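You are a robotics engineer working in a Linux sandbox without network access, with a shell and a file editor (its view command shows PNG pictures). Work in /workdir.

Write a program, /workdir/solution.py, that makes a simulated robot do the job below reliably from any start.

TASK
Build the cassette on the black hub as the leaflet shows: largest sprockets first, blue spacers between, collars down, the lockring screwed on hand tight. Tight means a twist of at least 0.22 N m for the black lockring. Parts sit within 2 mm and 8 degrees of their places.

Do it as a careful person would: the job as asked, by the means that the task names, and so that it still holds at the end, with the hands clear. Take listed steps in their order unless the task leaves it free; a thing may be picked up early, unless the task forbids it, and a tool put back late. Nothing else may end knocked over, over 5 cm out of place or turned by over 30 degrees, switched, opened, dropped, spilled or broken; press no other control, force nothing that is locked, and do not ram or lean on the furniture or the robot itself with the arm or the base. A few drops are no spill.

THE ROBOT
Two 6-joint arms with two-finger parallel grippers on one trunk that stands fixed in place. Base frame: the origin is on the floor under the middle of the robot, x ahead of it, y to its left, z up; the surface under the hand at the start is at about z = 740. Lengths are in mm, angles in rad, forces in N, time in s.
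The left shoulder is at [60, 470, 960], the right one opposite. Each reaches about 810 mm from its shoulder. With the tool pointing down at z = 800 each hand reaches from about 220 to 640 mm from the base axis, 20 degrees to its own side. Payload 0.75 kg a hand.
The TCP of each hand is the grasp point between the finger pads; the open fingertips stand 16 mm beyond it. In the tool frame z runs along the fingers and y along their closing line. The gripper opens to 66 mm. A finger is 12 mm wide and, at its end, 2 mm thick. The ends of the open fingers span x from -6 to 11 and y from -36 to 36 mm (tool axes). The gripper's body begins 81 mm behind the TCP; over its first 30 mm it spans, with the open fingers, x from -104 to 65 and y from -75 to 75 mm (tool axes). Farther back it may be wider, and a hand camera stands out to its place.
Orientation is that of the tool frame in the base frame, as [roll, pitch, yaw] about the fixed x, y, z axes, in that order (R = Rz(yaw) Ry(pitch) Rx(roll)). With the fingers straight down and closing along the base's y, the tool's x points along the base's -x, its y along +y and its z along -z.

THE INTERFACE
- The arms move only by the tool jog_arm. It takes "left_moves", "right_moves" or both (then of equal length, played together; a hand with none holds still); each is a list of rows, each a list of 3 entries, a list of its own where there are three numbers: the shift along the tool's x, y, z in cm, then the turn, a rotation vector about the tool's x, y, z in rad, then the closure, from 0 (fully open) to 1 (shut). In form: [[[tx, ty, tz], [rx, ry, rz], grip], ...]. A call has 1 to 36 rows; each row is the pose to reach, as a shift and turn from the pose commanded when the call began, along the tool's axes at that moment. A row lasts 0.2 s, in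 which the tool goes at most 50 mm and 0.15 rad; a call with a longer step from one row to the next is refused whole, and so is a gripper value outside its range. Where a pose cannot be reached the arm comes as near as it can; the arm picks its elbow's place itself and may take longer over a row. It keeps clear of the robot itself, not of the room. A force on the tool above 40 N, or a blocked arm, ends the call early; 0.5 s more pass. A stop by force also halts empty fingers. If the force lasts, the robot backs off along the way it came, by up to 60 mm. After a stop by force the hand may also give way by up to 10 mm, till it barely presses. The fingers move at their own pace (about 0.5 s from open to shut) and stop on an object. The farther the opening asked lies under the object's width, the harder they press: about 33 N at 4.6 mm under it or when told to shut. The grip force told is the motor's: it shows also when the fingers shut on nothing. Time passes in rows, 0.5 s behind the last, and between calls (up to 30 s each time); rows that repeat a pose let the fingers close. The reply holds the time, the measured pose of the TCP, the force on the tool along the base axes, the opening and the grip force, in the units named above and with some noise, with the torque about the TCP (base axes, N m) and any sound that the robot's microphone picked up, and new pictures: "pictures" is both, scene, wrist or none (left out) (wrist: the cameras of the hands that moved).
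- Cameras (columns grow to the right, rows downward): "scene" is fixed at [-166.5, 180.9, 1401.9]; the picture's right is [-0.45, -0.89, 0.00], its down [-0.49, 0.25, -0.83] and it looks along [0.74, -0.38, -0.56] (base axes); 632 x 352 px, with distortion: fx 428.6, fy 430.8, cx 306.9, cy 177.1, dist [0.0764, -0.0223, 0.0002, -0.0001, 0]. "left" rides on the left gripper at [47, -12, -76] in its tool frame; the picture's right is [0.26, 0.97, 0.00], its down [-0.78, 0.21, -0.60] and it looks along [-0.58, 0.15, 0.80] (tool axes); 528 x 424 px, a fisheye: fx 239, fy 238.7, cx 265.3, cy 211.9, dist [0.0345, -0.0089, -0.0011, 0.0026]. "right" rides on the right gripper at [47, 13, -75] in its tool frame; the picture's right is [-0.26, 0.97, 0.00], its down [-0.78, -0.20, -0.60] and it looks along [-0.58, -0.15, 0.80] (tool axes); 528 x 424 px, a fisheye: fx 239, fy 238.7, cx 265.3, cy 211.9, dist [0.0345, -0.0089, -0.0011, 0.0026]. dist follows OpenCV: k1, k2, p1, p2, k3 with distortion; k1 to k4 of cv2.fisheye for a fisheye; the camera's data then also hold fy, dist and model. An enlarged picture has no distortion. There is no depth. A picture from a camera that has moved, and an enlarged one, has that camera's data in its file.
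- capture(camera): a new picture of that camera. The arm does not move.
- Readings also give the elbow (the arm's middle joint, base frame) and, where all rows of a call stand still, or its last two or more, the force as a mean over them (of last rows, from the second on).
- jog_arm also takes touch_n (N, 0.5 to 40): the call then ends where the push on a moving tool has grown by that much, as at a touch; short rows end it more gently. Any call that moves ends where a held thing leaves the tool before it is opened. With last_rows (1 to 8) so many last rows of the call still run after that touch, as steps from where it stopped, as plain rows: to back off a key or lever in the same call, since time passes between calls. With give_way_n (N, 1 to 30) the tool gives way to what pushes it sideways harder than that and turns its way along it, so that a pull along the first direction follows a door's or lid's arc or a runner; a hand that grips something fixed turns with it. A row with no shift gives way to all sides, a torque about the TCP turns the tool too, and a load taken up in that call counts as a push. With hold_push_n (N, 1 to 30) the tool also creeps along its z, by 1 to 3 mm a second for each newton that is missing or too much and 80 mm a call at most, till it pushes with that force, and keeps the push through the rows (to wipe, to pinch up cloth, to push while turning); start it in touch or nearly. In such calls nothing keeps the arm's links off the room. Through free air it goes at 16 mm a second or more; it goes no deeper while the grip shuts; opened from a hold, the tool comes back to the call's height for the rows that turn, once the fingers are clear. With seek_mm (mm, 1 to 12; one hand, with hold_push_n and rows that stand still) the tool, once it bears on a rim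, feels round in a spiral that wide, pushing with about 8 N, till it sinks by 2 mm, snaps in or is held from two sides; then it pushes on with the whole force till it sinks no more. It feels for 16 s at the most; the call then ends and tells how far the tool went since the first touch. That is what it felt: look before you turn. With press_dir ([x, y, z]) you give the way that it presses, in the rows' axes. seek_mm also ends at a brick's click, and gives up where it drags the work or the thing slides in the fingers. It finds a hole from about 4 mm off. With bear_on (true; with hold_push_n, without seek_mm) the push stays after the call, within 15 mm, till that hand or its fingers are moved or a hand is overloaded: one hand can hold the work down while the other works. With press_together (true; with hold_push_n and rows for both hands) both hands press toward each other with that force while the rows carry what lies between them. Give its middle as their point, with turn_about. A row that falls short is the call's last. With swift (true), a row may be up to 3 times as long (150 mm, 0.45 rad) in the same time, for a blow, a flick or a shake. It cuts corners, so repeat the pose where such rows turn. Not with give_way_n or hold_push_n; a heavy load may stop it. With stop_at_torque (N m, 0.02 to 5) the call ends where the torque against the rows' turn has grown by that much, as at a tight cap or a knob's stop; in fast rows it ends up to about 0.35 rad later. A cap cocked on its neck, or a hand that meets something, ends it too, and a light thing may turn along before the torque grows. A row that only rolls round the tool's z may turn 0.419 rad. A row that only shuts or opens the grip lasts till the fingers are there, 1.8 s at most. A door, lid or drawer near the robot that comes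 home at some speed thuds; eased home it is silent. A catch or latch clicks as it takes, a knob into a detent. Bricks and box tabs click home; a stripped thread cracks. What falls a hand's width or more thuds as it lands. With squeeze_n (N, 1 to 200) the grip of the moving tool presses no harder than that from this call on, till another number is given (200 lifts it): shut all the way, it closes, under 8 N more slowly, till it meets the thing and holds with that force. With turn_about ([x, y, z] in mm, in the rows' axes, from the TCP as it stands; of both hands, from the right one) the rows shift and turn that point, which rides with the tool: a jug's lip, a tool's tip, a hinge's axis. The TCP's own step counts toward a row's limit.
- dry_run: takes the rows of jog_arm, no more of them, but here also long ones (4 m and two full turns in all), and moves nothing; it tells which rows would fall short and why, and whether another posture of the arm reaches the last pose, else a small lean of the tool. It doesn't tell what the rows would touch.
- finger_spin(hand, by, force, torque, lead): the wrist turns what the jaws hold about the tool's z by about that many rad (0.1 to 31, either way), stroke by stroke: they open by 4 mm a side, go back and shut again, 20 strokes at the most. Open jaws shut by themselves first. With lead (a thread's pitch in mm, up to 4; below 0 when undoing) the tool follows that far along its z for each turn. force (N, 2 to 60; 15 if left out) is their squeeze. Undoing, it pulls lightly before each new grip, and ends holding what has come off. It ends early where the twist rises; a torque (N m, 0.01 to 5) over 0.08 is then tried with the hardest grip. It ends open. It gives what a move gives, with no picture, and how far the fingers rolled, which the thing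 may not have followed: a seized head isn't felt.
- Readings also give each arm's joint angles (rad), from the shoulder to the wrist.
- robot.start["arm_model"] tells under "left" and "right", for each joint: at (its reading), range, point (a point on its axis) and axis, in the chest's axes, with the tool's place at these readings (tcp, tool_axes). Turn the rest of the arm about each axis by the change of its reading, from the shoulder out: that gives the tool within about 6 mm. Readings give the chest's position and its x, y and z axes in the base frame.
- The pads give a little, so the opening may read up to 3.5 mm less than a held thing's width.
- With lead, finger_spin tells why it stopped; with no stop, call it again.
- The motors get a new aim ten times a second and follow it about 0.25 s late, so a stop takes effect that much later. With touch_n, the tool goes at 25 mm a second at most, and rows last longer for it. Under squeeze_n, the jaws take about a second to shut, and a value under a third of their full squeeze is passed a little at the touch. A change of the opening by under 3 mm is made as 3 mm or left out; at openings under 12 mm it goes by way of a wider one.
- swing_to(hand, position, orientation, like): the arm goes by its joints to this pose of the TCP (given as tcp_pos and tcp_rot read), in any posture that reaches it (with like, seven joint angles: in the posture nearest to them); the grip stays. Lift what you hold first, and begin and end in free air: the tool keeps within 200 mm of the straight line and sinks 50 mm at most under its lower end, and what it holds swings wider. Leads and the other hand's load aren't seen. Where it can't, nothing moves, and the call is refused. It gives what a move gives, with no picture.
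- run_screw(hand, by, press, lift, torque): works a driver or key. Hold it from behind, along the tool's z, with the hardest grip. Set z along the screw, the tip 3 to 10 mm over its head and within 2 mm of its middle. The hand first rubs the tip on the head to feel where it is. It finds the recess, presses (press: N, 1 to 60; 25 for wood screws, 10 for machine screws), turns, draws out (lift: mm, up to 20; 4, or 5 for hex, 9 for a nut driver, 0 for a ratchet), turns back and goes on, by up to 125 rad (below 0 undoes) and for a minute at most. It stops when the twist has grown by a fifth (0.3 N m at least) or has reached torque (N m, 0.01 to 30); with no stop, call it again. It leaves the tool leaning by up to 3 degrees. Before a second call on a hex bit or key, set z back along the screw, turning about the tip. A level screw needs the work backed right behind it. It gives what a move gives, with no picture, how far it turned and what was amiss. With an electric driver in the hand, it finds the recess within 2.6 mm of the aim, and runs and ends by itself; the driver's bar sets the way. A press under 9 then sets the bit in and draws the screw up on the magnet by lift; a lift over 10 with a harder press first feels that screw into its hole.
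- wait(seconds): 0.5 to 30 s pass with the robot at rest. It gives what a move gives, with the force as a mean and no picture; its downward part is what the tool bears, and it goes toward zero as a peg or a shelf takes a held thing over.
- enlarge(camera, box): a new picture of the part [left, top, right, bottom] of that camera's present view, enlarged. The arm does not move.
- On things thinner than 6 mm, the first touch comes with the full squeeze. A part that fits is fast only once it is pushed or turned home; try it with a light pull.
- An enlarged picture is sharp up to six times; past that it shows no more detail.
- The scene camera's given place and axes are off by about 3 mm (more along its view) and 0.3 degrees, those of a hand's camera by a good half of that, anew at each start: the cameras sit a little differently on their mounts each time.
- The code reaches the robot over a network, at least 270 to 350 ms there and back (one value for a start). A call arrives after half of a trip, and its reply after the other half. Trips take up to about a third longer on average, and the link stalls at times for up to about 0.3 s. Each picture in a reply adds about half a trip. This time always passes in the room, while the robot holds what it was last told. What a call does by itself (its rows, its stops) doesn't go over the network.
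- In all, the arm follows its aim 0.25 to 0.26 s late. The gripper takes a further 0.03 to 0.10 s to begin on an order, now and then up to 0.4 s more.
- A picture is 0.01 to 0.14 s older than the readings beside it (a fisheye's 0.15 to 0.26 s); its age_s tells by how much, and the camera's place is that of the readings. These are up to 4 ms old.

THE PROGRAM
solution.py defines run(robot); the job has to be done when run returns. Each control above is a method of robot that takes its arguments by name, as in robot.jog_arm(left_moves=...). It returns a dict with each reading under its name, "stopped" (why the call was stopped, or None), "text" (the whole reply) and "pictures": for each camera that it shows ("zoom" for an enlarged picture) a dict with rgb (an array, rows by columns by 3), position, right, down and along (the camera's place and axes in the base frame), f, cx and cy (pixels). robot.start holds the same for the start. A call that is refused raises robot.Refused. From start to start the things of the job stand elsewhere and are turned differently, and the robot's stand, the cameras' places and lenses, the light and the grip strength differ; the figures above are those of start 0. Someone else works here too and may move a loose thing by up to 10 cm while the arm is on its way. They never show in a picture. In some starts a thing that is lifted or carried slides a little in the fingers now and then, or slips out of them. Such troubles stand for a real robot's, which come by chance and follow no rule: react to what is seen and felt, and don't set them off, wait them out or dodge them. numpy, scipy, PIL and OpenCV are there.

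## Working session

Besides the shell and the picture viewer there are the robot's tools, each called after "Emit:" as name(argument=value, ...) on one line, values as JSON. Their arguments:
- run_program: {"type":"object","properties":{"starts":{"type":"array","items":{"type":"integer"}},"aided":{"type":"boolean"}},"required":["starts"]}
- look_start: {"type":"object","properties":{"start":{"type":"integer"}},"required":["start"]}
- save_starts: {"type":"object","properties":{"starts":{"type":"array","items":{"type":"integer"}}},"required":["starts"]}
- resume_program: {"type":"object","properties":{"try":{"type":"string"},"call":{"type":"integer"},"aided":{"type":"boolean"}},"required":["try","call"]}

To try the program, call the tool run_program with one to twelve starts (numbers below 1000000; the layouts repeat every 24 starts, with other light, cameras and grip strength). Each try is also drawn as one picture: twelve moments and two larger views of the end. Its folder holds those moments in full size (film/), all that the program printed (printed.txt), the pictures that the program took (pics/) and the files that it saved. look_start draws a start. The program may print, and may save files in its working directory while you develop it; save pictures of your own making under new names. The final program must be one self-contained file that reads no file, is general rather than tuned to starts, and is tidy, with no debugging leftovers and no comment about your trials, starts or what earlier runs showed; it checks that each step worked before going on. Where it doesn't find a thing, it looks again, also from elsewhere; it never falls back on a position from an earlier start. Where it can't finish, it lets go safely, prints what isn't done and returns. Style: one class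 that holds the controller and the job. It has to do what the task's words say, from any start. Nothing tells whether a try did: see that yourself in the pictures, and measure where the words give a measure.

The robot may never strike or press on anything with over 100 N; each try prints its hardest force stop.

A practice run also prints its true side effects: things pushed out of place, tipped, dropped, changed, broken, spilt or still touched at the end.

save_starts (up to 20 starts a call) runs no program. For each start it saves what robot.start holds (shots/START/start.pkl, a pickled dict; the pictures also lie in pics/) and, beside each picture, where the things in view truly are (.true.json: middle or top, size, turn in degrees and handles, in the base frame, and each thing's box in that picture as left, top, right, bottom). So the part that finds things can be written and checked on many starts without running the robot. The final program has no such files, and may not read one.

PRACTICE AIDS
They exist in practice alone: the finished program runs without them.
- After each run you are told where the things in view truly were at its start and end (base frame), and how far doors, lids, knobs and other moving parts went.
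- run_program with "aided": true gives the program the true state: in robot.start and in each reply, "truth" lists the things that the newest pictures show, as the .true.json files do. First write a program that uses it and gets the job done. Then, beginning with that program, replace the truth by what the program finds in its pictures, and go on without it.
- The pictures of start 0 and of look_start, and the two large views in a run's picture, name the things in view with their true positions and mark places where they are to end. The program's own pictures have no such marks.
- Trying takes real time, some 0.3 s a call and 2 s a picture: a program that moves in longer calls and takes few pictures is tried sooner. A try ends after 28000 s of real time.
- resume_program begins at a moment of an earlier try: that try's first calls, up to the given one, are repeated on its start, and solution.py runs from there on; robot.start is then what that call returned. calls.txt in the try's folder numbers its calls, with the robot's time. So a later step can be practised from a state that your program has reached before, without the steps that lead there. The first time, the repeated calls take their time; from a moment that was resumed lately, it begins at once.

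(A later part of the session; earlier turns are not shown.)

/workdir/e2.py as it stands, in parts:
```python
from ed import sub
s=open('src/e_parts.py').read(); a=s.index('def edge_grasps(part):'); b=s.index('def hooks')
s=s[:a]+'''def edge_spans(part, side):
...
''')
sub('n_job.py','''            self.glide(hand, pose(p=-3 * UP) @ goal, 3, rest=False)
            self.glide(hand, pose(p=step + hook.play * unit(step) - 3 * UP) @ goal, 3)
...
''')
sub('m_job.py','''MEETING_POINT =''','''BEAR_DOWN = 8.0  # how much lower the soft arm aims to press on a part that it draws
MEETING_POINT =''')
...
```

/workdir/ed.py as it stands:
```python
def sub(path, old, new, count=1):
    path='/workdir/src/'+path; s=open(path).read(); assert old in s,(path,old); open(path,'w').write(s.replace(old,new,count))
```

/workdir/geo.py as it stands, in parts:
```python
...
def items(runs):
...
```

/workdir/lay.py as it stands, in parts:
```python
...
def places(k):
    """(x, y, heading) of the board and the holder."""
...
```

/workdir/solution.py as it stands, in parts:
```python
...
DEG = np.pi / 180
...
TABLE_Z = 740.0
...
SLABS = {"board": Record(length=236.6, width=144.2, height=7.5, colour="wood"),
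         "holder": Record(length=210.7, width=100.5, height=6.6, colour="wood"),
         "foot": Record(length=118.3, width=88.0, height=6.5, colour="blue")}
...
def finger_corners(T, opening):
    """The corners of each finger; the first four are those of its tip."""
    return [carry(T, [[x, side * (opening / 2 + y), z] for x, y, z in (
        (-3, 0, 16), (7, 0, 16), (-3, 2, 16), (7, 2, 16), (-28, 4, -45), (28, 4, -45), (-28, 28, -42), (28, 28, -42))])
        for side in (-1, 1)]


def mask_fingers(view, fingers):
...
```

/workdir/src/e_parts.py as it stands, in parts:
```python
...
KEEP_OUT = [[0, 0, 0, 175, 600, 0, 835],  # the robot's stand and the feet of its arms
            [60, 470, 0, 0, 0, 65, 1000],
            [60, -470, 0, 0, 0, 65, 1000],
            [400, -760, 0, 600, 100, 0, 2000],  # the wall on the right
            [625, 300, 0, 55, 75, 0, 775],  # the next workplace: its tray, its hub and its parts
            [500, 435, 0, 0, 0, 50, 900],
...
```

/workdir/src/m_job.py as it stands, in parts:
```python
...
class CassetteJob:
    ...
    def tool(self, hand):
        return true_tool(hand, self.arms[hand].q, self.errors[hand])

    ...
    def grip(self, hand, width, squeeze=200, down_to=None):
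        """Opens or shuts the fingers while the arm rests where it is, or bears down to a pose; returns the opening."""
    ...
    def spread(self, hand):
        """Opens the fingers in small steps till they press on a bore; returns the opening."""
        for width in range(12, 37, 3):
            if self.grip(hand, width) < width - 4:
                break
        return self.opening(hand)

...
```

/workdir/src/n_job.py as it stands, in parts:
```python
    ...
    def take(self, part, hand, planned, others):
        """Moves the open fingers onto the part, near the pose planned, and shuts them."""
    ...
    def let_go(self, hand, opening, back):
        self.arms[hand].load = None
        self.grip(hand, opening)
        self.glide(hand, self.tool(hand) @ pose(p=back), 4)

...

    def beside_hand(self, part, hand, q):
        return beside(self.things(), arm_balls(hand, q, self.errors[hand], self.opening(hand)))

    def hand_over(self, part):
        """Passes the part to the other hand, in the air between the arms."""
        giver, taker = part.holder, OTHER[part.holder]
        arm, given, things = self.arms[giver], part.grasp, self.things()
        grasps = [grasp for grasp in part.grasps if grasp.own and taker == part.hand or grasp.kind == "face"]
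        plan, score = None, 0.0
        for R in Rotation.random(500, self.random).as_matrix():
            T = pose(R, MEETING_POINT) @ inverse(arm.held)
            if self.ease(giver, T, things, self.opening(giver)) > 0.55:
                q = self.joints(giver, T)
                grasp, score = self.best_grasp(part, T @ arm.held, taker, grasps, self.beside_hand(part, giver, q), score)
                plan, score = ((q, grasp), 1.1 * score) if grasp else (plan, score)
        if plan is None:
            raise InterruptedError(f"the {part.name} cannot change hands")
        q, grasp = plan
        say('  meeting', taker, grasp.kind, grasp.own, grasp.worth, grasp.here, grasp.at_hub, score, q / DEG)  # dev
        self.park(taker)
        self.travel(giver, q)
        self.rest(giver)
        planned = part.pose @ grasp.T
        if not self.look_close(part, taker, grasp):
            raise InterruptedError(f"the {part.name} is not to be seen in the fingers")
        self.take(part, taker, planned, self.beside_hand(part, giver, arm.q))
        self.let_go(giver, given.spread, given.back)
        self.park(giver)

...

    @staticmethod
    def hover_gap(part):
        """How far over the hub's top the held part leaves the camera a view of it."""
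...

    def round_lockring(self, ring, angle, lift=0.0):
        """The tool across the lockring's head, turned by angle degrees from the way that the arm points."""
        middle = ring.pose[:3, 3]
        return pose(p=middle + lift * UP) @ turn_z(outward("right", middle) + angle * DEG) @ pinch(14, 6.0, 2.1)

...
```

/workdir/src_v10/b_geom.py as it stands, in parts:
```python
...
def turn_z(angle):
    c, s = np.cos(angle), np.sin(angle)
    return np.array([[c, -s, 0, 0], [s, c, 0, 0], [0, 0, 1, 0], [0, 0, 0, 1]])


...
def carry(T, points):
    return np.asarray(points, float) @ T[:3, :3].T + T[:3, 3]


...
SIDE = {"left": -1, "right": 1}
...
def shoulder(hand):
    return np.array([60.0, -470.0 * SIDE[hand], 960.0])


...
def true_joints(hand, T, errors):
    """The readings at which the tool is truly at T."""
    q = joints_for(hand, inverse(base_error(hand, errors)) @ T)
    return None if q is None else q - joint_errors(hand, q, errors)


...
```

```bash
cd /workdir && cat src/e_shape.py src/f_fit.py src/g_spot.py src/z_dev.py src/zz_far.py
```

```text
# ---------------------------------------------------------------- outlines of the hub and the parts
# An outline is an array of edge points, each with its place, its tangent and the normals of its two faces.

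def edge_points(a, b, face, other, spacing):
    """Outline points spread along the straight edges from a to b."""
    rows = []
    for a, b, face, other in zip(*np.broadcast_arrays(a, b, face, other)):
        count = max(1, int(np.linalg.norm(b - a) / spacing))
        rows += [[a + (b - a) * (k + 0.5) / count, unit(b - a), face, other] for k in range(count)]
    return np.array(rows)


def loop(corners, levels, spacing, hollow):
    """The edges of a wall on a closed polygon; levels lists (z, +1 or -1) for its top and bottom edges."""
    ends = np.roll(corners, -1, 0)
    out = np.cross(unit(ends - corners), -UP if hollow else UP)
    return np.vstack([edge_points(corners + z * UP, ends + z * UP, out, side * UP, spacing) for z, side in levels])


def wall(radii, angles, levels, spacing, hollow=False):
    return loop(np.asarray(radii, float)[..., None] * level(np.asarray(angles, float)), levels, spacing, hollow)


def circle(radius, levels, hollow=False, count=60):
    return wall(radius / np.cos(np.pi / count), np.arange(count) * 2 * np.pi / count, levels, 99, hollow)


def ninefold(outline):
    return np.vstack([outline @ turn_z(k * 40 * DEG)[:3, :3].T for k in range(9)])


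def teeth_outline(teeth, levels):
    shares = np.array([0.0, 0.07, 0.14, 0.23, 0.32, 0.41, 0.5])
    heights = np.array([2.0, 2.0, 0.06, -1.37, -2.97, -3.65, -3.78])
    shares, heights = np.r_[-shares[:0:-1], shares[1:-1]], np.r_[heights[:0:-1], heights[1:-1]]
    angles = (np.arange(teeth)[:, None] + 0.5 + shares).ravel() * 2 * np.pi / teeth
    return wall(np.tile(heights, teeth) + pitch_radius(teeth), angles, levels, 9)


def bore_outline(levels):
    angles = np.arange(9)[:, None] * 40 + np.array([-10.32, 0, 10.32, 10.32, 20, 29.68])
    return wall(np.tile([17.38] * 3 + [16.2] * 3, 9), angles.ravel() * DEG, levels, 1.3, True)


def window_outline(outer, levels):
    angles = np.linspace(7.11, 32.89, 5) * DEG
    return ninefold(wall([outer] * 5 + [24.08] * 5, np.r_[angles, angles[::-1]], levels, 3.5, True))


def hole_outline(centre, radius, levels):
    return ninefold(loop(radius * level(np.arange(12) * np.pi / 6) + (centre, 0, 0), levels, 9, True))


@lru_cache(None)
def part_outlines(kind, teeth, side):
    """The round or nine-fold features of a part, and its teeth, as they show from above (side 1) or below (-1)."""
    def faces(height):
        return [(height / 2, 1), (-height / 2, -1)]

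    if kind == "spacer":
        return [np.vstack([circle(18.03, faces(2.7), True), circle(20.4, faces(2.7))])]
    if kind == "lockring":
        end = [circle(10.98, [(7, 1)], True)] if side > 0 else [circle(10.45, [(-7.5, -1)], True),
                                                                circle(12.95, [(-7.5, -1)])]
        return [np.vstack(end + [circle(19.05, [(7, 1), (-0.36, -1)])])]
    if teeth == 30:
        windows = window_outline(39.62 if side > 0 else 51.73, [(5.22 * side, side), ((5.22 - PLATE) * side, -side)])
        rims = [teeth_outline(30, [(PLATE - 5.22, 1), (-5.22, -1)])]
        if side > 0:
            rims += [teeth_outline(27, [(PLATE / 2, 1)]), teeth_outline(24, [(5.22, 1)])]
        return [np.vstack([bore_outline(faces(10.44)), windows]), np.vstack(rims)]
    if teeth <= 15:
        inner = [bore_outline(faces(4.21))] + ([circle(COLLAR, [(-2.1, -1)])] if side < 0 else [])
        return [np.vstack(inner), teeth_outline(teeth, [(2.1, 1), (2.1 - PLATE, -1)])]
    both = faces(PLATE)
    holes = {21: window_outline(33.54, both), 19: hole_outline(27.26, 5.68, both), 17: hole_outline(25.25, 3.64, both)}
    return [np.vstack([bore_outline(both), holes[teeth]]), teeth_outline(teeth, both)]


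@lru_cache(None)
def hub_outlines():
    """The round features of the freehub and its ribs; the origin is the middle of its top, a rib lies on x."""
    rounds = [circle(13.85, [(0, 1)], True), circle(15.3, [(0, 1)]),
              circle(6.99, [(3.02, 1)], count=36), circle(8.47, [(1.44, 1)], count=36)]
    out, side = np.eye(3)[:2]
    ribs = [edge_points([[17.25, -2.64, -1.25]], [[17.25, 2.64, -1.25]], out, UP, 1.3)]
    for s in (-1, 1):
        corner = [[17.25, s * 2.64, -1.25]]
        ribs += [edge_points([[15.97, s * 1.48, 0]], corner, UP, s * side, 1.0),
                 edge_points(corner, [[17.25, s * 2.64, -12]], out, s * side, 2.5)]
    return np.vstack(rounds), ninefold(np.vstack(ribs))


def finger_corners(T, opening):
    """The corners of each finger; the first four are those of its tip."""
    return [carry(T, [[x, side * (opening / 2 + y), z] for x, y, z in (
        (-3, 0, 16), (7, 0, 16), (-3, 2, 16), (7, 2, 16), (-28, 4, -45), (28, 4, -45), (-28, 28, -42), (28, 28, -42))])
        for side in (-1, 1)]


def mask_fingers(view, fingers):
    free = np.ones(view.rgb.shape[:2], np.float32)
    for corners in fingers:
        if carry(inverse(view.T), corners)[:, 2].min() > 5:
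            cv2.fillConvexPoly(free, cv2.convexHull(np.round(project(view, corners)).astype(np.int32)), 0)
    view.free = cv2.erode(free, np.ones((11, 11)), borderValue=0)
    view.covers, view.maps = [], {}


def mask_part(view, part):
    rim = carry(part.pose, (part.radius + 3) * level(np.arange(24) * 15 * DEG))
    if carry(inverse(view.T), rim)[:, 2].min() > 5:
        cv2.fillConvexPoly(view.free, cv2.convexHull(np.round(project(view, rim)).astype(np.int32)), 0)


def part_cover(part, T):
    """A cover is a pile of flat rings that hides what lies behind it."""
    levels = (0, 7) if part.kind == "lockring" else (-part.height / 2, part.height / 2)
    return Record(T=T, levels=levels, inner=part.bore - 0.5, outer=part.radius)


def hub_cover(T):
    return Record(T=T, levels=np.arange(0, -SPLINE_LENGTH, -3), inner=0, outer=16.0)


# ---------------------------------------------------------------- finding a known outline in a picture

def edge_maps(view, step):
    """For eight directions, how clearly an edge of that direction shows in the picture, shrunk by step."""
    small, free = (cv2.resize(image, None, fx=1 / step, fy=1 / step, interpolation=cv2.INTER_AREA)
                   for image in (view.rgb, view.free))
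    gx, gy = (cv2.Sobel(np.sqrt(small + 0.05), -1, *order) for order in ((1, 0), (0, 1)))
    strength = [np.linalg.norm(np.cos(a) * gx + np.sin(a) * gy, axis=-1) for a in np.arange(8) * np.pi / 8]
    clear = [np.maximum(strength[k] - strength[(k + 4) % 8], 0) for k in range(8)]
    floor = 0.05 + 2 * np.median(strength[0])
    maps = [(c / (c + floor)).astype(np.float32) for c in clear]
    return free * np.array([cv2.GaussianBlur(m, (0, 0), 0.8) - cv2.GaussianBlur(m, (0, 0), 5) for m in maps])


def in_sight(view, outline, T):
    """Those points of the outline at T that face the camera, lie in the picture and are not covered."""
    sight = unit(carry(inverse(T), view.T[:3, 3]) - outline[:, 0])
    outline = outline[np.einsum("nij,nj->ni", outline[:, 2:], sight).max(1) > 0.1]
    points = carry(T, outline[:, 0])
    free = sample(view.free, project(view, points)) > 0.99
    for cover in view.covers:
        eye, local = carry(inverse(cover.T), view.T[:3, 3]), carry(inverse(cover.T), points)
        share = (np.array(cover.levels)[:, None] - eye[2]) / (local[:, 2] - eye[2])
        radius = np.linalg.norm((eye + share[..., None] * (local - eye))[..., :2], axis=-1)
        free &= ((share > 1) | (radius < cover.inner) | (radius > cover.outer)).all(0)
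    return outline[free]


def matches(view, outline, poses, reach, step=2):
    """These poses, each shifted across the line of sight by up to reach mm to where it fits best; the best first."""
    if step not in view.maps:
        view.maps[step] = edge_maps(view, step)
    distance = np.linalg.norm(poses[0][:3, 3] - view.T[:3, 3])
    span = int(reach * view.focal[0] / distance / step) + 1
    padded = np.pad(view.maps[step], ((0, 0), (span, span + 1), (span, span + 1)))
    windows = np.lib.stride_tricks.sliding_window_view(padded, (2 * span + 1,) * 2, (1, 2))
    found = []
    for T in poses:
        seen = in_sight(view, outline, T)
        pixels, normals = edge_normals(view, carry(T, seen[:, 0]), seen[:, 1] @ T[:3, :3].T)
        column, row = ((pixels + 0.5) / step).astype(int).T
        direction = np.round(np.arctan2(normals[:, 1], normals[:, 0]) * 8 / np.pi).astype(int) % 8
        score = windows[direction, row, column].sum(0) / (len(seen) + 0.1 * len(outline))
        found.append((score.max(), T, np.array(np.unravel_index(score.argmax(), score.shape))[::-1] - span))
    across = view.T[:3, :2].T
    for _, T, offset in sorted(found, key=lambda entry: -entry[0]):
        slope = project(view, T[:3, 3] + across) - project(view, T[:3, 3])
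        yield pose(p=np.linalg.solve(slope.T, step * offset) @ across) @ T


def match(view, outline, poses, reach):
    return next(matches(view, outline, poses, reach))


def outline_edges(view, outline, T, reach):
    """The edges in the picture that lie within reach pixels of the outline at T."""
    seen = in_sight(view, outline, T)
    pixels, normals = edge_normals(view, carry(T, seen[:, 0]), seen[:, 1] @ T[:3, :3].T)
    offsets = np.arange(-reach - 1.5, reach + 1.51, 0.5)
    line, along = pixels[:, None] + normals[:, None] * offsets[:, None], normals[:, None, ::-1] * (1, -1)
    left, right = sample(view.rgb, line - along), sample(view.rgb, line + along)
    rgb = (left + right) / 2
    strength = np.linalg.norm(rgb[:, 4:] - rgb[:, :-4], axis=-1)
    straight = np.linalg.norm(left - right, axis=-1)[:, 2:-2] < 0.6 * strength
    offset, peak = peaks(strength, offsets[2:-2], straight, reach)
    return Record(points=seen[:, 0], pixels=pixels + normals * offset[:, None], normals=normals, seen=peak > 0.035)


def refine(views, outline, T, spread, reaches=(4, 2.5, 1.5), prior=None):
    """Fits the outline's pose to the edges; returns it with the share of the outline that was confirmed."""
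    prior = T if prior is None else prior
    x = np.r_[(inverse(prior) @ T)[:3, 3], rotvec(inverse(prior) @ T)]
    for reach in reaches:
        found = [outline_edges(view, outline, nudged(prior, x), reach) for view in views]

        def residual(x):
            return np.concatenate([edge_misses(view, carry(nudged(prior, x), edges.points), edges)
                                   for view, edges in zip(views, found)])

        x = solve(residual, x, np.array(spread, float), 0.3 + reach / 4, rounds=2)
    count = sum(len(edges.points) for edges in found)
    return nudged(prior, x), (np.abs(residual(x)) < 0.8).sum() / (count + 0.1 * len(outline) * len(views))


def deeper(view, T, steps):
    """T moved along the line of sight by each of these distances."""
    return [pose(p=step * unit(T[:3, 3] - view.T[:3, 3])) @ T for step in steps]


def find_part(view, part, guesses, reach, twist, spread):
    """The part's pose in this view, within reach mm and twist degrees of one of the guesses, and how well it fits."""
    side = 1 if (view.T[:3, 3] - guesses[0][:3, 3]) @ guesses[0][:3, 2] > 0 else -1
    outlines = part_outlines(part.kind, part.teeth, side)
    whole = np.vstack(outlines)
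    twists = np.arange(-twist, twist + 0.1) * DEG if part.teeth else [0]
    if part.teeth and twist >= 20:
        rough = [match(view, outline, [T @ turn_z(a) for T in guesses for a in angles], reach)
                 for outline, angles in ((outlines[0], twists[::2]), (outlines[1], twists[::2] * 9 / part.teeth))]
        guesses = [rough[0] @ turn_z(k * 40 * DEG) for k in range(9)]
        guesses += [rough[1] @ turn_z(k * 2 * np.pi / part.teeth) for k in range(part.teeth)]
        T = match(view, whole, guesses, 1)
        T = match(view, whole, [U @ turn_z(a * DEG) for U in deeper(view, T, range(-4, 5, 2)) for a in (-1, 0, 1)], 1)
    else:
        T = match(view, whole, [T @ turn_z(a) for T in guesses for a in twists], reach)
    return refine([view], whole, T, np.r_[spread, 0.05 * bool(part.teeth)])


def front_plate(part, side):
    """The teeth and the level of the plate that shows best from this side."""
    return (24, -part.rim) if part.teeth == 30 and side > 0 else (part.teeth, part.rim)


def rough_outline(part, side):
    """A part's outline about its front plate, without the features that depend on the turn of its splines."""
    if part.teeth:
        return np.vstack([teeth_outline(front_plate(part, side)[0], [(0, side)]), circle(16.8, [(0, side)], True)])
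    return part_outlines(part.kind, 0, side)[0] - np.outer((1, 0, 0, 0), part.rim * UP)


def levelled(T):
    axis = np.cross(T[:3, 2], UP) * np.sign(T[2, 2])
    return pose(turn(unit(axis) * np.arccos(min(abs(T[2, 2]), 1)))[:3, :3] @ T[:3, :3], T[:3, 3])


def facing(view, T):
    return T if (view.T[:3, 3] - T[:3, 3]) @ T[:3, 2] > 0 else T @ TURN_OVER


def colour_fits(view, part, T):
    """Whether the part's face at T has the right colour."""
    ring = ((part.bore + 1 + min(part.radius, 21)) / 2 * level(np.arange(36) * 10 * DEG) + UP * part.height / 2)
    rgb = sample(view.rgb, project(view, carry(facing(view, T), ring)), 1.0)
    blue, dark = np.mean(tint(rgb, "blue") > 1) > 0.5, np.mean(rgb.max(1) < 0.6) > 0.5
    return {"spacer": blue, "lockring": dark and not blue, "sprocket": not blue}[part.kind]


def either_side(view, part, T, share):
    """The pose T and its fit or, if that fits clearly better, the same with the part turned over."""
    if part.height < 3:
        return T, share
    over = T @ shift(0, 0, part.rim) @ TURN_OVER @ shift(0, 0, -part.rim)
    over, other = find_part(view, part, deeper(view, over, (-2, 0, 2)), 2, 20, [3, 3, 3, 0.05, 0.05])
    return (over, other) if other > share + 0.05 else (T, share)


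def close_in(view, part, guess):
    """The part's pose and its fit, from a guess of its front plate that may be off and the wrong side up."""
    tilts = [np.array([a, b, 0]) * DEG for a in range(-10, 11, 5) for b in range(-10, 11, 5)]
    fits = []
    for side, flip in ((1, np.eye(4)), (-1, TURN_OVER))[:1 + (part.height > 3)]:
        outline, T = rough_outline(part, side), facing(view, guess) @ flip
        teeth, middle = front_plate(part, side)
        twists = np.array([-2, 0, 2]) * np.pi / 3 / teeth if teeth else [0]
        for size in (1.0, 0.5):
            depths = [U for start in (T, levelled(T)) for U in deeper(view, start, size * np.arange(-15, 16, 3))]
            T = match(view, outline, [U @ turn_z(size * a) for U in depths for a in twists], 8 * size)
            T = match(view, outline, [T @ turn(size * tilt) for tilt in tilts], 2)
        fits.append(find_part(view, part, [T @ shift(0, 0, -middle)], 2, 20, [3, 3, 3, 0.05, 0.05]))
    T, share = either_side(view, part, *max(fits, key=second))
    edge_on = abs(T[:3, 2] @ unit(T[:3, 3] - view.T[:3, 3])) < 0.2
    sunk = T[2, 3] - part.radius * np.hypot(*T[:2, 2]) < TABLE_Z - 9
    return T, share if colour_fits(view, part, T) and not edge_on and not sunk else 0.0


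def mirrored(view, T):
    """The other pose in which a flat ring at T has the same outline."""
    return pose(turn(np.pi * unit(T[:3, 3] - view.T[:3, 3]))[:3, :3] @ T[:3, :3] @ turn_z(np.pi)[:3, :3], T[:3, 3])


def spot(view, part, point, reach):
    """The part's pose and its fit, if it rests in any way within reach mm of this point of a surface."""
    eye, guesses = view.T[:3, 3], []
    for k in np.arange(0.5, 170):
        tilt = np.arccos(1 - k / 170) if k > 1 else 0.0
        for lift in (2, 14):
            height = part.radius * np.sin(tilt) + lift
            centre = eye + (point + 15 * UP - eye) * (eye[2] - point[2] - height) / (eye[2] - point[2] - 15)
            T = facing(view, pose(p=centre) @ turn_z(2.4 * k) @ turn_y(tilt))
            if T[:3, 2] @ unit(eye - centre) > 0.3:
                guesses += [T @ turn_z(2 * np.pi / 3 * n / max(part.teeth, 1)) for n in range(3 if part.teeth else 1)]
    view.maps[4] = edge_maps(view, 4)
    unmasked = Record(**{**vars(view), "free": np.ones_like(view.free)})
    fits = []
    for side, flip in ((1, np.eye(4)), (-1, TURN_OVER))[:1 + (part.teeth == 30)]:
        tried = []
        for T in islice(matches(unmasked, rough_outline(part, side), [T @ flip for T in guesses], reach, 4), 150):
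            if all(np.linalg.norm(T[:2, 3] - U[:2, 3]) > 12 or T[:3, 2] @ U[:3, 2] < 0.9 for U in tried):
                tried.append(T)
        fits += [close_in(view, part, T) for T in tried[:3 if part.teeth == 30 else 7]]
    return max(fits, key=second)


import pickle, traceback, time
np.set_printoptions(linewidth=200, suppress=True, precision=2)
LOG = []
OUT = open('dev.txt', 'w')
def say(*a):
    print(*[round(float(x), 2) if isinstance(x, (float, np.floating)) else x for x in a], file=OUT, flush=True)
class Spy:
    def __init__(self, robot):
        self._r = robot; self.start = robot.start; self.Refused = robot.Refused; self.n = 0
    def __getattr__(self, name):
        def call(**k):
            r = getattr(self._r, name)(**k); self.n += 1
            LOG.append((name, k, {a: b for a, b in r.items() if a not in ('text', 'pictures')}))
            if r.get('stopped') or any('reach' in a for a in r): say('call', self.n, name, 't', r.get('t'), 'STOP', r.get('stopped'), [(a, r[a]) for a in r if 'reach' in a], r.get('left_tcp_pos'), r.get('right_tcp_pos'))
            if r.get('heard'): say('call', self.n, 'heard', r['heard'])
            return r
        return call
VIEWS = []
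T0 = time.time()
def keep(view, tag, part=None, T=None, hub=None):
    d = next((d for d in VIEWS[::-1] if d['id'] == id(view)), None)
    if d is not None and tag == 'spot' and T is None: d['rgb'] = cv2.resize(d['rgb'], None, fx=1/3, fy=1/3, interpolation=cv2.INTER_AREA)
    if d is not None: d.update(tag=tag, part=part and part.name, fit=T, hub=hub, covers=view.covers, guess=None if part is None else part.pose)
def mark(job, name):
    say('##', name, 'call', job.robot.n, 't', job.reply.get('t'), 'real', int(time.time() - T0))
    state = {k: v for k, v in vars(job).items() if k != 'robot' and not callable(v)}
    state['reply'] = {k: v for k, v in job.reply.items() if k != 'pictures'}
    state['arms'] = {h: Record(**vars(a)) for h, a in job.arms.items()}
    for a in state['arms'].values():
        if a.lens is not None: a.lens = Record(**{**vars(a.lens), 'rgb': np.zeros(a.lens.rgb.shape, bool)[..., :1], 'free': None, 'maps': None})
    pickle.dump(state, open('state_%d.pkl' % job.robot.n, 'wb'))
def dev(job_steps, resume=None):
    def run(robot):
        if resume:
            job = CassetteJob.__new__(CassetteJob); vars(job).update(pickle.load(open('/workdir/runs/%s/state_%d.pkl' % resume, 'rb')))
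            job.robot = Spy(robot); job.robot.n = resume[1]
        else:
            job = CassetteJob(Spy(robot))
        def placed(v, _f=job.placed):
            v = _f(v); d = {k: x for k, x in vars(v).items() if k not in ('free', 'maps')}; d['rgb'] = np.clip(v.rgb * v.balance + 0.5, 0, 255).astype('u1'); d['call'] = job.robot.n
            d['tools'] = {h: job.tool(h) for h in SIDE}; d['open'] = {h: job.reply[h + '_opening'] for h in SIDE}; d['id'] = id(v)
            VIEWS.append(d); return v
        job.placed = placed
        try:
            job_steps(job)
        except Exception:
            print(traceback.format_exc()[-1500:]); say('CRASH', traceback.format_exc()[-1500:])
        say('## end call', job.robot.n, 't', job.reply.get('t'), 'real', int(time.time() - T0))
        pickle.dump(dict(log=LOG, views=VIEWS, errors=job.errors, places=job.places, hub=job.hub), open('log.pkl', 'wb'))
    return run
run = dev(CassetteJob.build)
def scatter(job,part,rng,xs):
    hand=part.holder; things=job.things(); tool=inverse(job.arms[hand].held); options=[]
    for R in Rotation.random(20000,rng).as_matrix():
        h=part.radius*np.hypot(*R[2,:2])+part.height/2
        T=pose(R,(rng.uniform(*xs),rng.uniform(-300,200),TABLE_Z+h+rng.uniform(8,50)))
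        if job.ease(hand,T@tool,things,job.opening(hand))>0.1 and clearance(part_balls(part,T),things)>4 and joint_margin(true_joints(hand,T@tool@pose(p=part.grasp.back),job.errors[hand]))>0.1:
            options.append(T@tool)
            if len(options)>3: break
    goal=options[-1]; job.park(OTHER[hand]); job.travel(hand,job.joints(hand,goal))
    say('## scatter',part.name,part.pose[:3,3],part.pose[:3,2])
    part.state='lost'; job.let_go(hand,part.grasp.spread,part.grasp.back)
def regain(job,part):
    if part.state=='held':
        part.tries+=1
        if part.tries>2: job.put_down(part)
    if part.state=='lost': job.search(part)
    if part.state in ('home','found'): job.fetch(part)
    for _ in range(3):
        if part.state=='held' and not job.can_slide(part): job.hand_over(part)
    say('## REGAINED',part.name,job.can_slide(part),job.reply.get('t'))
def probe(job):
    rng=np.random.default_rng(int(job.robot.start['left_tcp_pos'][0]*10)+SEED)
    real=job.zoom; count=[0]
    def zoom(*a):
        count[0]+=1
        if count[0]>130: raise RuntimeError('probe: too many pictures')
        return real(*a)
    job.zoom=zoom
    for hand in SIDE: job.fix_aim(hand, job.arms[hand].q)
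    job.insist(4,job.survey); job.insist(4,job.find_hub); mark(job,'surveyed')
    for part,repeats in zip(job.parts,REPEATS):
        count[0]=0; job.insist(10,regain,job,part)
        for _ in range(repeats):
            count[0]=0
            with suppress(InterruptedError): scatter(job,part,rng,XS)
            job.insist(10,regain,job,part)
        job.insist(7,job.mount,part)
    job.insist(3,job.clear_hands)
SEED,REPEATS,XS=1,(2,1,3),(560,630)
run=dev(probe)
```

```bash
cd /workdir && sed -n 1,85p runs/045_start3/dev.txt | cut -c1-200
```

```text
survey right [(45, 25, 29), (62, 26, 39), (39, 28, 45), (59, 2, 27), (56, 25, 35), (62, 5, 33)]
survey left [(45, 25, 29), (62, 26, 39), (38, 28, 44), (59, 2, 27), (56, 25, 35), (61, 5, 33), (55, 44, 38), (39, 47, 24), (33, 54, 34), (40, 69, 40), (50, 49, 36)]
hub [ 507.18 -108.74  896.71] [ 0.09  0.29 -0.29] [ 0.    0.   -0.06] 0.76
## surveyed call 36 t 100.8 real 81
  grasp left face True 0.0 1.0 0.47 0.33 35.74
  close [-0.75 -0.74  0.87] [  1.03   0.72 120.05] 0.55
  take left face True 0.0 1.0 0.45 0.33
    settled 4 0.27 -1.02
  gripped 10.0 32.8 [-0.82 -0.71  0.34] [3.8, -6.1, -0.5]
## REGAINED sprocket cluster True 133.4
## scatter sprocket cluster [616.57 146.47 821.76] [ 0.7   0.59 -0.4 ]
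  spot [616.57 146.47 745.  ] [623.4  138.83 746.39] [-0.  0. -1.] 0.72
  confirm [623.91 138.98 745.89] [-0. -0. -1.] 0.54
  grasp left bore False 0.0 0.2 0.14 None 0.28
  close [-0.21  0.98  0.32] [ -0.04  -0.01 119.96] 0.56
  take left bore False 0.0 0.2 0.15 None
    settled 1 0.1 -0.57
  gripped 22.9 0.1 [ 0.26 -1.51 -2.59] [4.7, -2.7, -0.1]
  meeting right face True 1.0 0.97 None 0.21 [ 47.72  32.84 114.02 134.66  63.38 116.39]
  close [-1.37 -3.66 -0.36] [ 0.04 -0.45  1.15] 0.46
  take right face True 0.0 1.0 0.94 None
    settled 1 0.56 -0.65
  gripped 10.2 33.0 [-0.03 -0.54  0.5 ] [-2.5, -5.3, 0.6]
  meeting left face True 1.0 0.86 0.33 0.42 [  48.23   32.55   63.76   23.32   79.63 -103.26]
  close [ 3.59 -1.62 -0.92] [ -0.12   0.56 119.53] 0.48
  take left face True 0.0 1.0 0.86 0.33
    settled 4 0.73 0.06
  gripped 10.2 33.1 [-0.06 -0.25  0.01] [0.7, 1.4, -0.8]
## REGAINED sprocket cluster True 300.8
## scatter sprocket cluster [568.49 174.18 847.19] [-0.98  0.14 -0.15]
  spot [568.49 174.18 745.  ] [607.1  172.26 751.02] [-0.1  -0.01 -0.99] 0.62
  confirm [607.5  172.28 750.71] [-0.1  -0.01 -0.99] 0.59
  grasp left bore False 0.0 0.2 0.27 None 0.53
  close [ 0.88 -0.17  0.36] [   0.03    0.   -120.05] 0.6
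  take left bore False 0.0 0.2 0.27 None
    settled 3 0.42 0.57
  gripped 36.2 0.0 [-4.36 -2.64 -8.47] [-13.0, 6.7, -1.1]
TROUBLE the fingers missed the sprocket cluster
  spot [606.9  172.97 745.  ] [605.82 176.02 751.2 ] [-0.1  -0.01 -0.99] 0.71
  confirm [605.75 175.16 750.4 ] [-0.11 -0.01 -0.99] 0.64
  grasp left bore False 0.0 0.12 0.26 None 0.31
  close [ 0.18  1.31 -0.2 ] [-0.25 -0.03 -0.02] 0.67
  take left bore False 0.0 0.12 0.26 None
    settled 1 0.48 0.5
  gripped 26.2 0.1 [-2.85 -0.16 -1.81] [5.9, -1.1, -0.5]
  meeting right face True 1.0 0.91 0.33 0.2 [43.74 30.36 89.25 67.55 52.64 -5.92]
  close [-2.97  1.68 -2.01] [  0.23  -0.05 120.52] 0.55
  take right face True 0.0 1.0 0.91 None
    settled 1 0.39 0.06
  gripped 10.2 33.6 [-0.3   0.12 -0.19] [-0.2, -0.5, -0.9]
  meeting left face True 1.0 0.71 0.33 0.41 [ 84.71  28.38 106.2  -96.1   66.    57.69]
  close [-0.74  1.19 -0.97] [ -0.23   0.39 120.18] 0.47
  take left face True 0.0 1.0 0.7 0.33
    settled 2 0.61 0.36
  gripped 10.2 33.1 [ 0.55 -0.98 -0.05] [-1.7, 0.0, 1.3]
## REGAINED sprocket cluster True 504.0
    wide 0.49
  held [ 0.38  2.23 -2.05] [-0.   -0.32 -0.42] 0.49 hub [ 0.3  -0.24 -5.9 ] 0.39
       off [1.29 2.97 9.95] [-0.49 -0.13 -0.51]
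    wide 0.51
  held [0.19 0.09 0.11] [-0.04 -0.03  0.  ] 0.51 hub [0.89 0.09 0.94] 0.71
       off [ 1.17 -0.17 10.16] [-0.63  0.21 -0.04]
## brought sprocket cluster call 196 t 520.7 real 575
    settled 0 0.3 5.26
  held [-0.01 -0.31 -0.14] [-0.02 -0.01 -0.  ] 0.52 hub [0.62 0.26 0.37] 0.81
       off [-0.15  0.25  4.48] [-0.8   0.6  -0.16]
    settled 0 0.14 4.98
  pressed [ 0.02 -0.42 -9.27] [-5.5, 6.6, 3.9] 10.2
  held [-0.22  0.02 -0.22] [-0.01  0.03  0.02] 0.51 hub [0.69 0.3  0.03] 0.82
       off [-0.13 -0.43 -9.15] [-0.82  0.13  0.09]
  lowered -18.15 [ -0.04  -0.11 -19.64] [-6.9, 7.4, 3.2]
  lowered -28.64 [ -0.33   0.39 -32.19] [-8.6, 10.0, 4.0]
  seat [-0.13  0.29  0.23] [-0.03 -0.23  0.02] 0.52 hub [ 0.5   0.06 -0.06] 0.7
## done sprocket cluster call 209 t 552.3 real 611
  grasp right rim True 0.0 1.0 0.86 0.78 91.9
  close [-0.66  0.91 -0.01] [-0.12  0.08  0.  ] 0.63
  take right rim True 0.0 1.0 0.86 0.78
    settled 3 0.69 0.57
  gripped 40.4 32.8 [ 0.11 -0.35 -0.65] [3.0, 2.0, 0.4]
## REGAINED first spacer True 573.6
## scatter first spacer [ 627.77 -270.09  797.4 ] [-0.84 -0.37  0.4 ]
  spot [ 627.77 -270.09  745.  ] [ 642.89 -257.88  742.16] [0.04 0.   1.  ] 0.6
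  confirm [ 644.26 -258.39  738.58] [ 0.01 -0.    1.  ] 0.74
  grasp right rim True 2.5 0.5 0.06 0.77 3.48
  close [ 1.5  -0.39  0.42] [0.08 0.03 0.  ] 0.43
```

View /workdir/runs/045_start3/film.png

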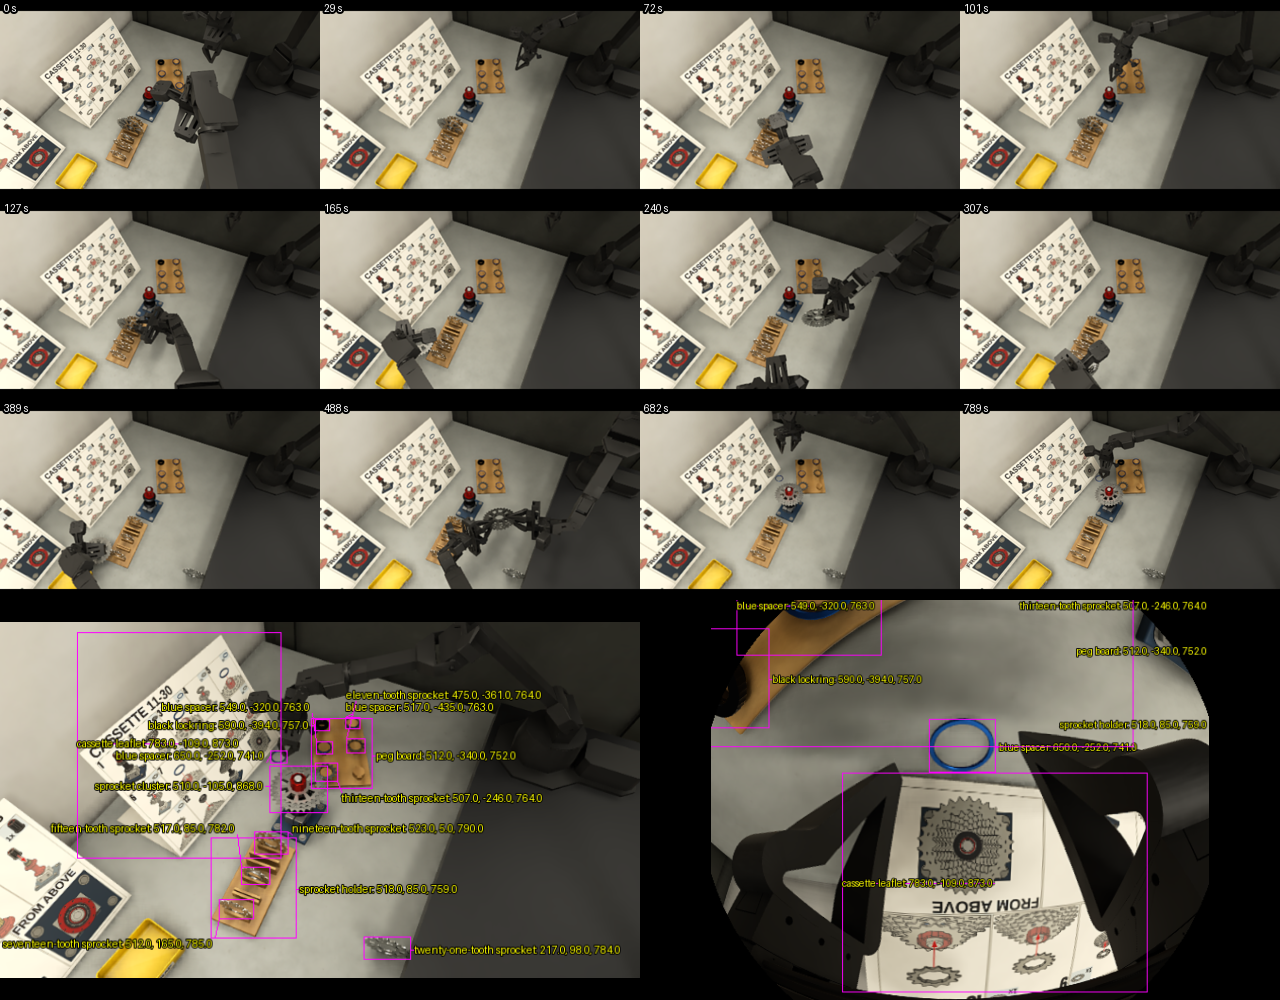

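```bash
cd /workdir && cp -r src src_v11 && python3 - <<'EOF'
from ed import sub
sub('n_job.py', '''        self.take(part, taker, planned, self.beside_hand(part, giver, arm.q))
        self.let_go(giver, given.spread, given.back)
''', '''        holding, arm.holding = arm.holding, (-np.inf, np.inf)  # the taker's grip may ease the giver's
        try:
            self.take(part, taker, planned, self.beside_hand(part, giver, arm.q))
        finally:
            arm.holding = holding
        self.let_go(giver, given.spread, given.back)
''')
EOF
python3 build.py final && awk 'length>120 {print FILENAME": "FNR": "length}' solution.py; python3 -m pyflakes solution.py 2>&1 | head; wc -l solution.py; cat fake.py | head -60
```

```text
solution.py: 181: 122
solution.py: 182: 124
solution.py: 641: 122
solution.py: 1187: 124
solution.py: 1257: 122
solution.py: 1268: 121
solution.py: 1285: 123
solution.py: 1290: 126
solution.py: 1540: 122
solution.py: 1668: 122
python3.13: No module named pyflakes
2007 solution.py
"""Kinematic stand-in robot for planning checks."""
import core, sys, time, numpy as np, pickle
from core import *
from lay import layout, places
np.set_printoptions(linewidth=200, suppress=True, precision=2)
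LOGS=[]
def say(*a): LOGS.append(' '.join(str(round(float(x),2)) if isinstance(x,(float,np.floating)) else str(x) for x in a))
core.say=say; core.deeper=lambda view,T,steps:[T]
class Fake(CassetteJob):
    def __init__(s,k):
        st=pickle.load(open(f'/workdir/shots/{k}/start.pkl','rb'))
        CassetteJob.__init__(s,Record(start=st)); L=layout(k); s.reply=dict(st); s.rows=0; s.worst=[]; s.carry=0
        for n,t in (('board','peg board'),('holder','sprocket holder')):
            s.put_slab(n,places(k)[n])
        s.places['foot']=np.array([510,-105,-np.pi/2]); s.hub=slab_pose(s.places['foot'])@shift(0,0,HUB_HEIGHT)
        for h in SIDE: s.arms[h].q=s.arms[h].aim=s.park_joints(h)
    def follow(s,hand,path,rest=True):
        for q in path: assert joint_margin(q)>0.02,(hand,q/DEG)
        a=s.arms[hand]
        if a.load: s.carry+=np.linalg.norm(np.diff([forward(hand,q)[:3,3] for q in [a.q]+path],axis=0),axis=1).sum()
        a.q=path[-1]; s.rows+=len(path)+6; s.check_loads()
    def settle(s,hand,goal,point,sideways,heights,lift=0,tries=12): s.arms[hand].q=s.joints(hand,shift(0,0,lift)@goal)
    def rest(s,hand): pass
    def best_grasp(s,*a):
        g,sc=CassetteJob.best_grasp(s,*a)
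        if g: s.w=g.width-0.3
        return g,sc
    def grip(s,hand,width,squeeze=200,down_to=None):
        s.reply[hand+'_opening']=width if width else s.w; return s.opening(hand)
    def zoom(s,hand,point,radius):
        a=s.arms[hand]; return Record(T=s.tool(hand)@a.mount)
    def see_hub(s,view,covers): return s.hub,0.7
    def press(s,part,depth,shifts): s.arms[part.hand].q=s.joints(part.hand,s.over_hub(part,max(-4,part.bottom)))
    def height_over_seat(s,part): return 0
    def tighten(s,ring):
        for a in (-STROKE,0,STROKE): say('  ring margin',joint_margin(s.joints('right',s.round_lockring(ring,a))))
core.find_part=lambda view,part,guesses,*a:(guesses[0],0.6)
if __name__=='__main__':
  for k in map(int,sys.argv[1:]):
    j=Fake(k); t0=time.time(); print('== layout',k,j.places['holder'],j.places['board'])
    for p in j.parts:
        LOGS.clear(); c=j.carry
        try: j.mount(p)
        except Exception as e: print('   FAIL',repr(e)); p.state='fitted'; j.arms[p.hand].load=None
        print('  ',p.name.ljust(18),'carry',int(j.carry-c),'|'.join(l.strip() for l in LOGS if any(w in l for w in('grasp','lacks','meeting','margin'))))
    print('   rows',j.rows,'cpu',round(time.time()-t0))
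```

```bash
cd /workdir && awk 'length>120 {print FNR": "$0}' solution.py; python3 - <<'EOF'
import ast,re
src=open('/workdir/solution.py').read()
tree=ast.parse(src)
names=[]
for n in ast.walk(tree):
    if isinstance(n,(ast.FunctionDef,ast.ClassDef)): names.append(n.name)
for n in tree.body:
    if isinstance(n,ast.Assign):
        for t in n.targets:
            if isinstance(t,ast.Name): names.append(t.id)
    if isinstance(n,(ast.Import,ast.ImportFrom)):
        for a in n.names: names.append(a.asname or a.name)
for nm in names:
    c=len(re.findall(r'\b'+nm+r'\b',src))
    if c<2: print('unused',nm)
# unused locals / args
for f in ast.walk(tree):
    if isinstance(f,ast.FunctionDef):
        st={n.id for n in ast.walk(f) if isinstance(n,ast.Name) and isinstance(n.ctx,ast.Store)}|{a.arg for a in f.args.args}
        ld={n.id for n in ast.walk(f) if isinstance(n,ast.Name) and isinstance(n.ctx,ast.Load)}
        u=st-ld-{'_'}
        if u: print(f.name,u)
EOF
grep -n "say(\|keep(\|mark(" solution.py
```

```text
181:     e, w, h, t = (np.vstack([elbow[:3, 3], wrist[:3, 3], carry(tool, [(0, 0, -110), (0, 0, 40)])]) - shoulder(hand)) @ out
182:     return 9.81 * np.array([0.4 * e + 0.35 * (e + w) + 0.9 * h + load * t, 0.35 * (w - e) + 0.9 * (h - e) + load * (t - e)])
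641:     boxes = KEEP_OUT + [[*places[name], slab.length / 2, slab.width / 2, 0, TABLE_Z + 10] for name, slab in SLABS.items()]
1187:         balls = [[[*carry(self.hub, (0, 0, -z)), r] for z, r in ((10, 20), (40, 28), (75, 26), (120, 35)) if hub or z > 99]]
1257:         return min(margin / 0.7, np.interp(room, (-23, -8, 0, 15), (-1, 0, 0.03, 1))) * (1 - 0.05 * np.abs(q[3::2]).sum())
1268:         mask_fingers(view, [corners for hand in SIDE for corners in finger_corners(self.tool(hand), self.opening(hand))])
1285:         """All joints that put the camera so far from point, looking along sight, with point above the picture's middle."""
1290:         options = [true_joints(hand, eye @ turn_z(angle * DEG) @ to_tool, self.errors[hand]) for angle in range(0, 360, step)]
1540:         opening = self.spread(hand) if grasp.kind == "bore" else self.grip(hand, 0, down_to=goal if grasp.press else None)
1668:                 grasp, score = self.best_grasp(part, T @ arm.held, taker, grasps, self.beside_hand(part, giver, q), score)
unused __init__
beside_hand {'part'}
round_lockring {'self'}
```

```bash
cd /workdir && python3 - <<'EOF'
from ed import sub
sub('b_geom.py','''    e, w, h, t = (np.vstack([elbow[:3, 3], wrist[:3, 3], carry(tool, [(0, 0, -110), (0, 0, 40)])]) - shoulder(hand)) @ out
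    return 9.81 * np.array([0.4 * e + 0.35 * (e + w) + 0.9 * h + load * t, 0.35 * (w - e) + 0.9 * (h - e) + load * (t - e)])
''','''    points = np.vstack([elbow[:3, 3], wrist[:3, 3], carry(tool, [(0, 0, -110), (0, 0, 40)])])
    e, w, h, t = (points - shoulder(hand)) @ out
    return 9.81 * np.array([0.4 * e + 0.35 * (e + w) + 0.9 * h + load * t,
                            0.35 * (w - e) + 0.9 * (h - e) + load * (t - e)])
''')
sub('e_parts.py','''    boxes = KEEP_OUT + [[*places[name], slab.length / 2, slab.width / 2, 0, TABLE_Z + 10] for name, slab in SLABS.items()]
''','''    boxes = KEEP_OUT + [[*places[name], slab.length / 2, slab.width / 2, 0, TABLE_Z + 10]
                        for name, slab in SLABS.items()]
''')
sub('m_job.py','''        balls = [[[*carry(self.hub, (0, 0, -z)), r] for z, r in ((10, 20), (40, 28), (75, 26), (120, 35)) if hub or z > 99]]
''','''        column = ((10, 20), (40, 28), (75, 26), (120, 35)) if hub else ((120, 35),)
        balls = [[[*carry(self.hub, (0, 0, -depth)), radius] for depth, radius in column]]
''')
sub('m_job.py','''        return min(margin / 0.7, np.interp(room, (-23, -8, 0, 15), (-1, 0, 0.03, 1))) * (1 - 0.05 * np.abs(q[3::2]).sum())
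''','''        comfort = min(margin / 0.7, np.interp(room, (-23, -8, 0, 15), (-1, 0, 0.03, 1)))
        return comfort * (1 - 0.05 * np.abs(q[3::2]).sum())
''')
sub('m_job.py','''        mask_fingers(view, [corners for hand in SIDE for corners in finger_corners(self.tool(hand), self.opening(hand))])
''','''        mask_fingers(view, [finger for hand in SIDE for finger in finger_corners(self.tool(hand), self.opening(hand))])
''')
sub('m_job.py','''        """All joints that put the camera so far from point, looking along sight, with point above the picture's middle."""
''','''        """All joints that put the camera so far from point along sight, with point above the picture's middle."""
''')
sub('m_job.py','''        options = [true_joints(hand, eye @ turn_z(angle * DEG) @ to_tool, self.errors[hand]) for angle in range(0, 360, step)]
''','''        options = [true_joints(hand, eye @ turn_z(a * DEG) @ to_tool, self.errors[hand]) for a in range(0, 360, step)]
''')
sub('n_job.py','''        opening = self.spread(hand) if grasp.kind == "bore" else self.grip(hand, 0, down_to=goal if grasp.press else None)
''','''        down_to = goal if grasp.press else None
        opening = self.spread(hand) if grasp.kind == "bore" else self.grip(hand, 0, down_to=down_to)
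''')
sub('n_job.py','''    def beside_hand(self, part, hand, q):''','''    def beside_hand(self, hand, q):''')
sub('n_job.py','''self.beside_hand(part, giver, q), score)''','''self.beside_hand(giver, q), score)''')
sub('n_job.py','''self.beside_hand(part, giver, arm.q))''','''self.beside_hand(giver, arm.q))''')
sub('n_job.py','''    def round_lockring(self, ring, angle, lift=0.0):''','''    @staticmethod
    def round_lockring(ring, angle, lift=0.0):''')
EOF
python3 build.py final && awk 'length>120 {print FNR": "$0}' solution.py; python3 build.py src/z_dev.py; timeout 500 python3 fake.py 0 5 2>&1 | cut -c1-170; cat dv.py
```

```text
== layout 0 [416.5   56.    -1.31] [ 457.   -287.     -1.71]
   sprocket cluster   carry 574 grasp left face True 0.0 1.0 0.49 0.33 36.33
   first spacer       carry 399 grasp right rim True 0.0 1.0 0.81 0.77 89.32
   21-tooth sprocket  carry 586 grasp left face True 0.0 1.0 0.8 0.33 38.06
   second spacer      carry 380 grasp right rim True 0.0 1.0 0.81 0.77 89.36
   19-tooth sprocket  carry 586 grasp left face True 0.0 1.0 0.23 0.24 23.59
   third spacer       carry 432 grasp right rim True 0.0 1.0 0.87 0.77 90.35
   17-tooth sprocket  carry 515 grasp left face True 0.0 1.0 0.87 0.34 40.47
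   15-tooth sprocket  carry 486 grasp left face True 0.0 1.0 0.57 0.34 38.27
   13-tooth sprocket  carry 419 grasp right rim True 0.0 1.0 0.74 0.74 84.71
   11-tooth sprocket  carry 364 grasp right rim True 0.0 1.0 0.87 0.77 90.66
   lockring           carry 398 grasp right rim True 0.0 1.0 0.84 0.77 90.3|ring margin 0.64|ring margin 0.83|ring margin 0.64
   rows 2281 cpu 7
== layout 5 [423.5   68.5   -2.12] [ 613.6  -294.24   -1.22]
   sprocket cluster   carry 522 grasp left face True 0.0 1.0 0.75 0.35 40.21
   first spacer       carry 374 grasp right rim True 0.0 1.0 0.59 0.77 68.19
   21-tooth sprocket  carry 518 grasp left face True 0.0 1.0 0.56 0.35 38.59
   second spacer      carry 386 grasp right rim True 0.0 1.0 0.27 0.77 31.1
   19-tooth sprocket  carry 466 grasp left face True 0.0 1.0 0.75 0.34 39.6
   third spacer       carry 419 grasp right rim True 0.0 1.0 0.58 0.77 66.52
   17-tooth sprocket  carry 511 grasp left face True 0.0 1.0 0.86 0.33 38.73
   15-tooth sprocket  carry 411 grasp left face True 0.0 1.0 0.57 0.34 37.95
   13-tooth sprocket  carry 388 grasp right rim True 0.0 1.0 0.25 0.77 28.44
   11-tooth sprocket  carry 353 grasp right rim True 0.0 1.0 0.71 0.77 81.71
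   lockring           carry 419 grasp right rim True 0.0 1.0 0.19 0.77 22.18|ring margin 0.64|ring margin 0.83|ring margin 0.64
   rows 2186 cpu 6
import sys,re
lines=open(f'/workdir/runs/{sys.argv[1]}/dev.txt').read().split('\n')
skip=sys.argv[2].split(',') if len(sys.argv)>2 else ['settled','pressed','off ','held','lowered','spot','survey','brought']
n=0
for l in lines:
    s=l.strip()
    if s.startswith('spot'): n+=1
    if s.startswith('spot') and float(s.split()[-1])>0.28 or not any(s.startswith(k) or s.startswith('## '+k) for k in skip):
        print((f'({n}) ' if n else '')+re.sub(r' +',' ',l)[:200]); n=0
```

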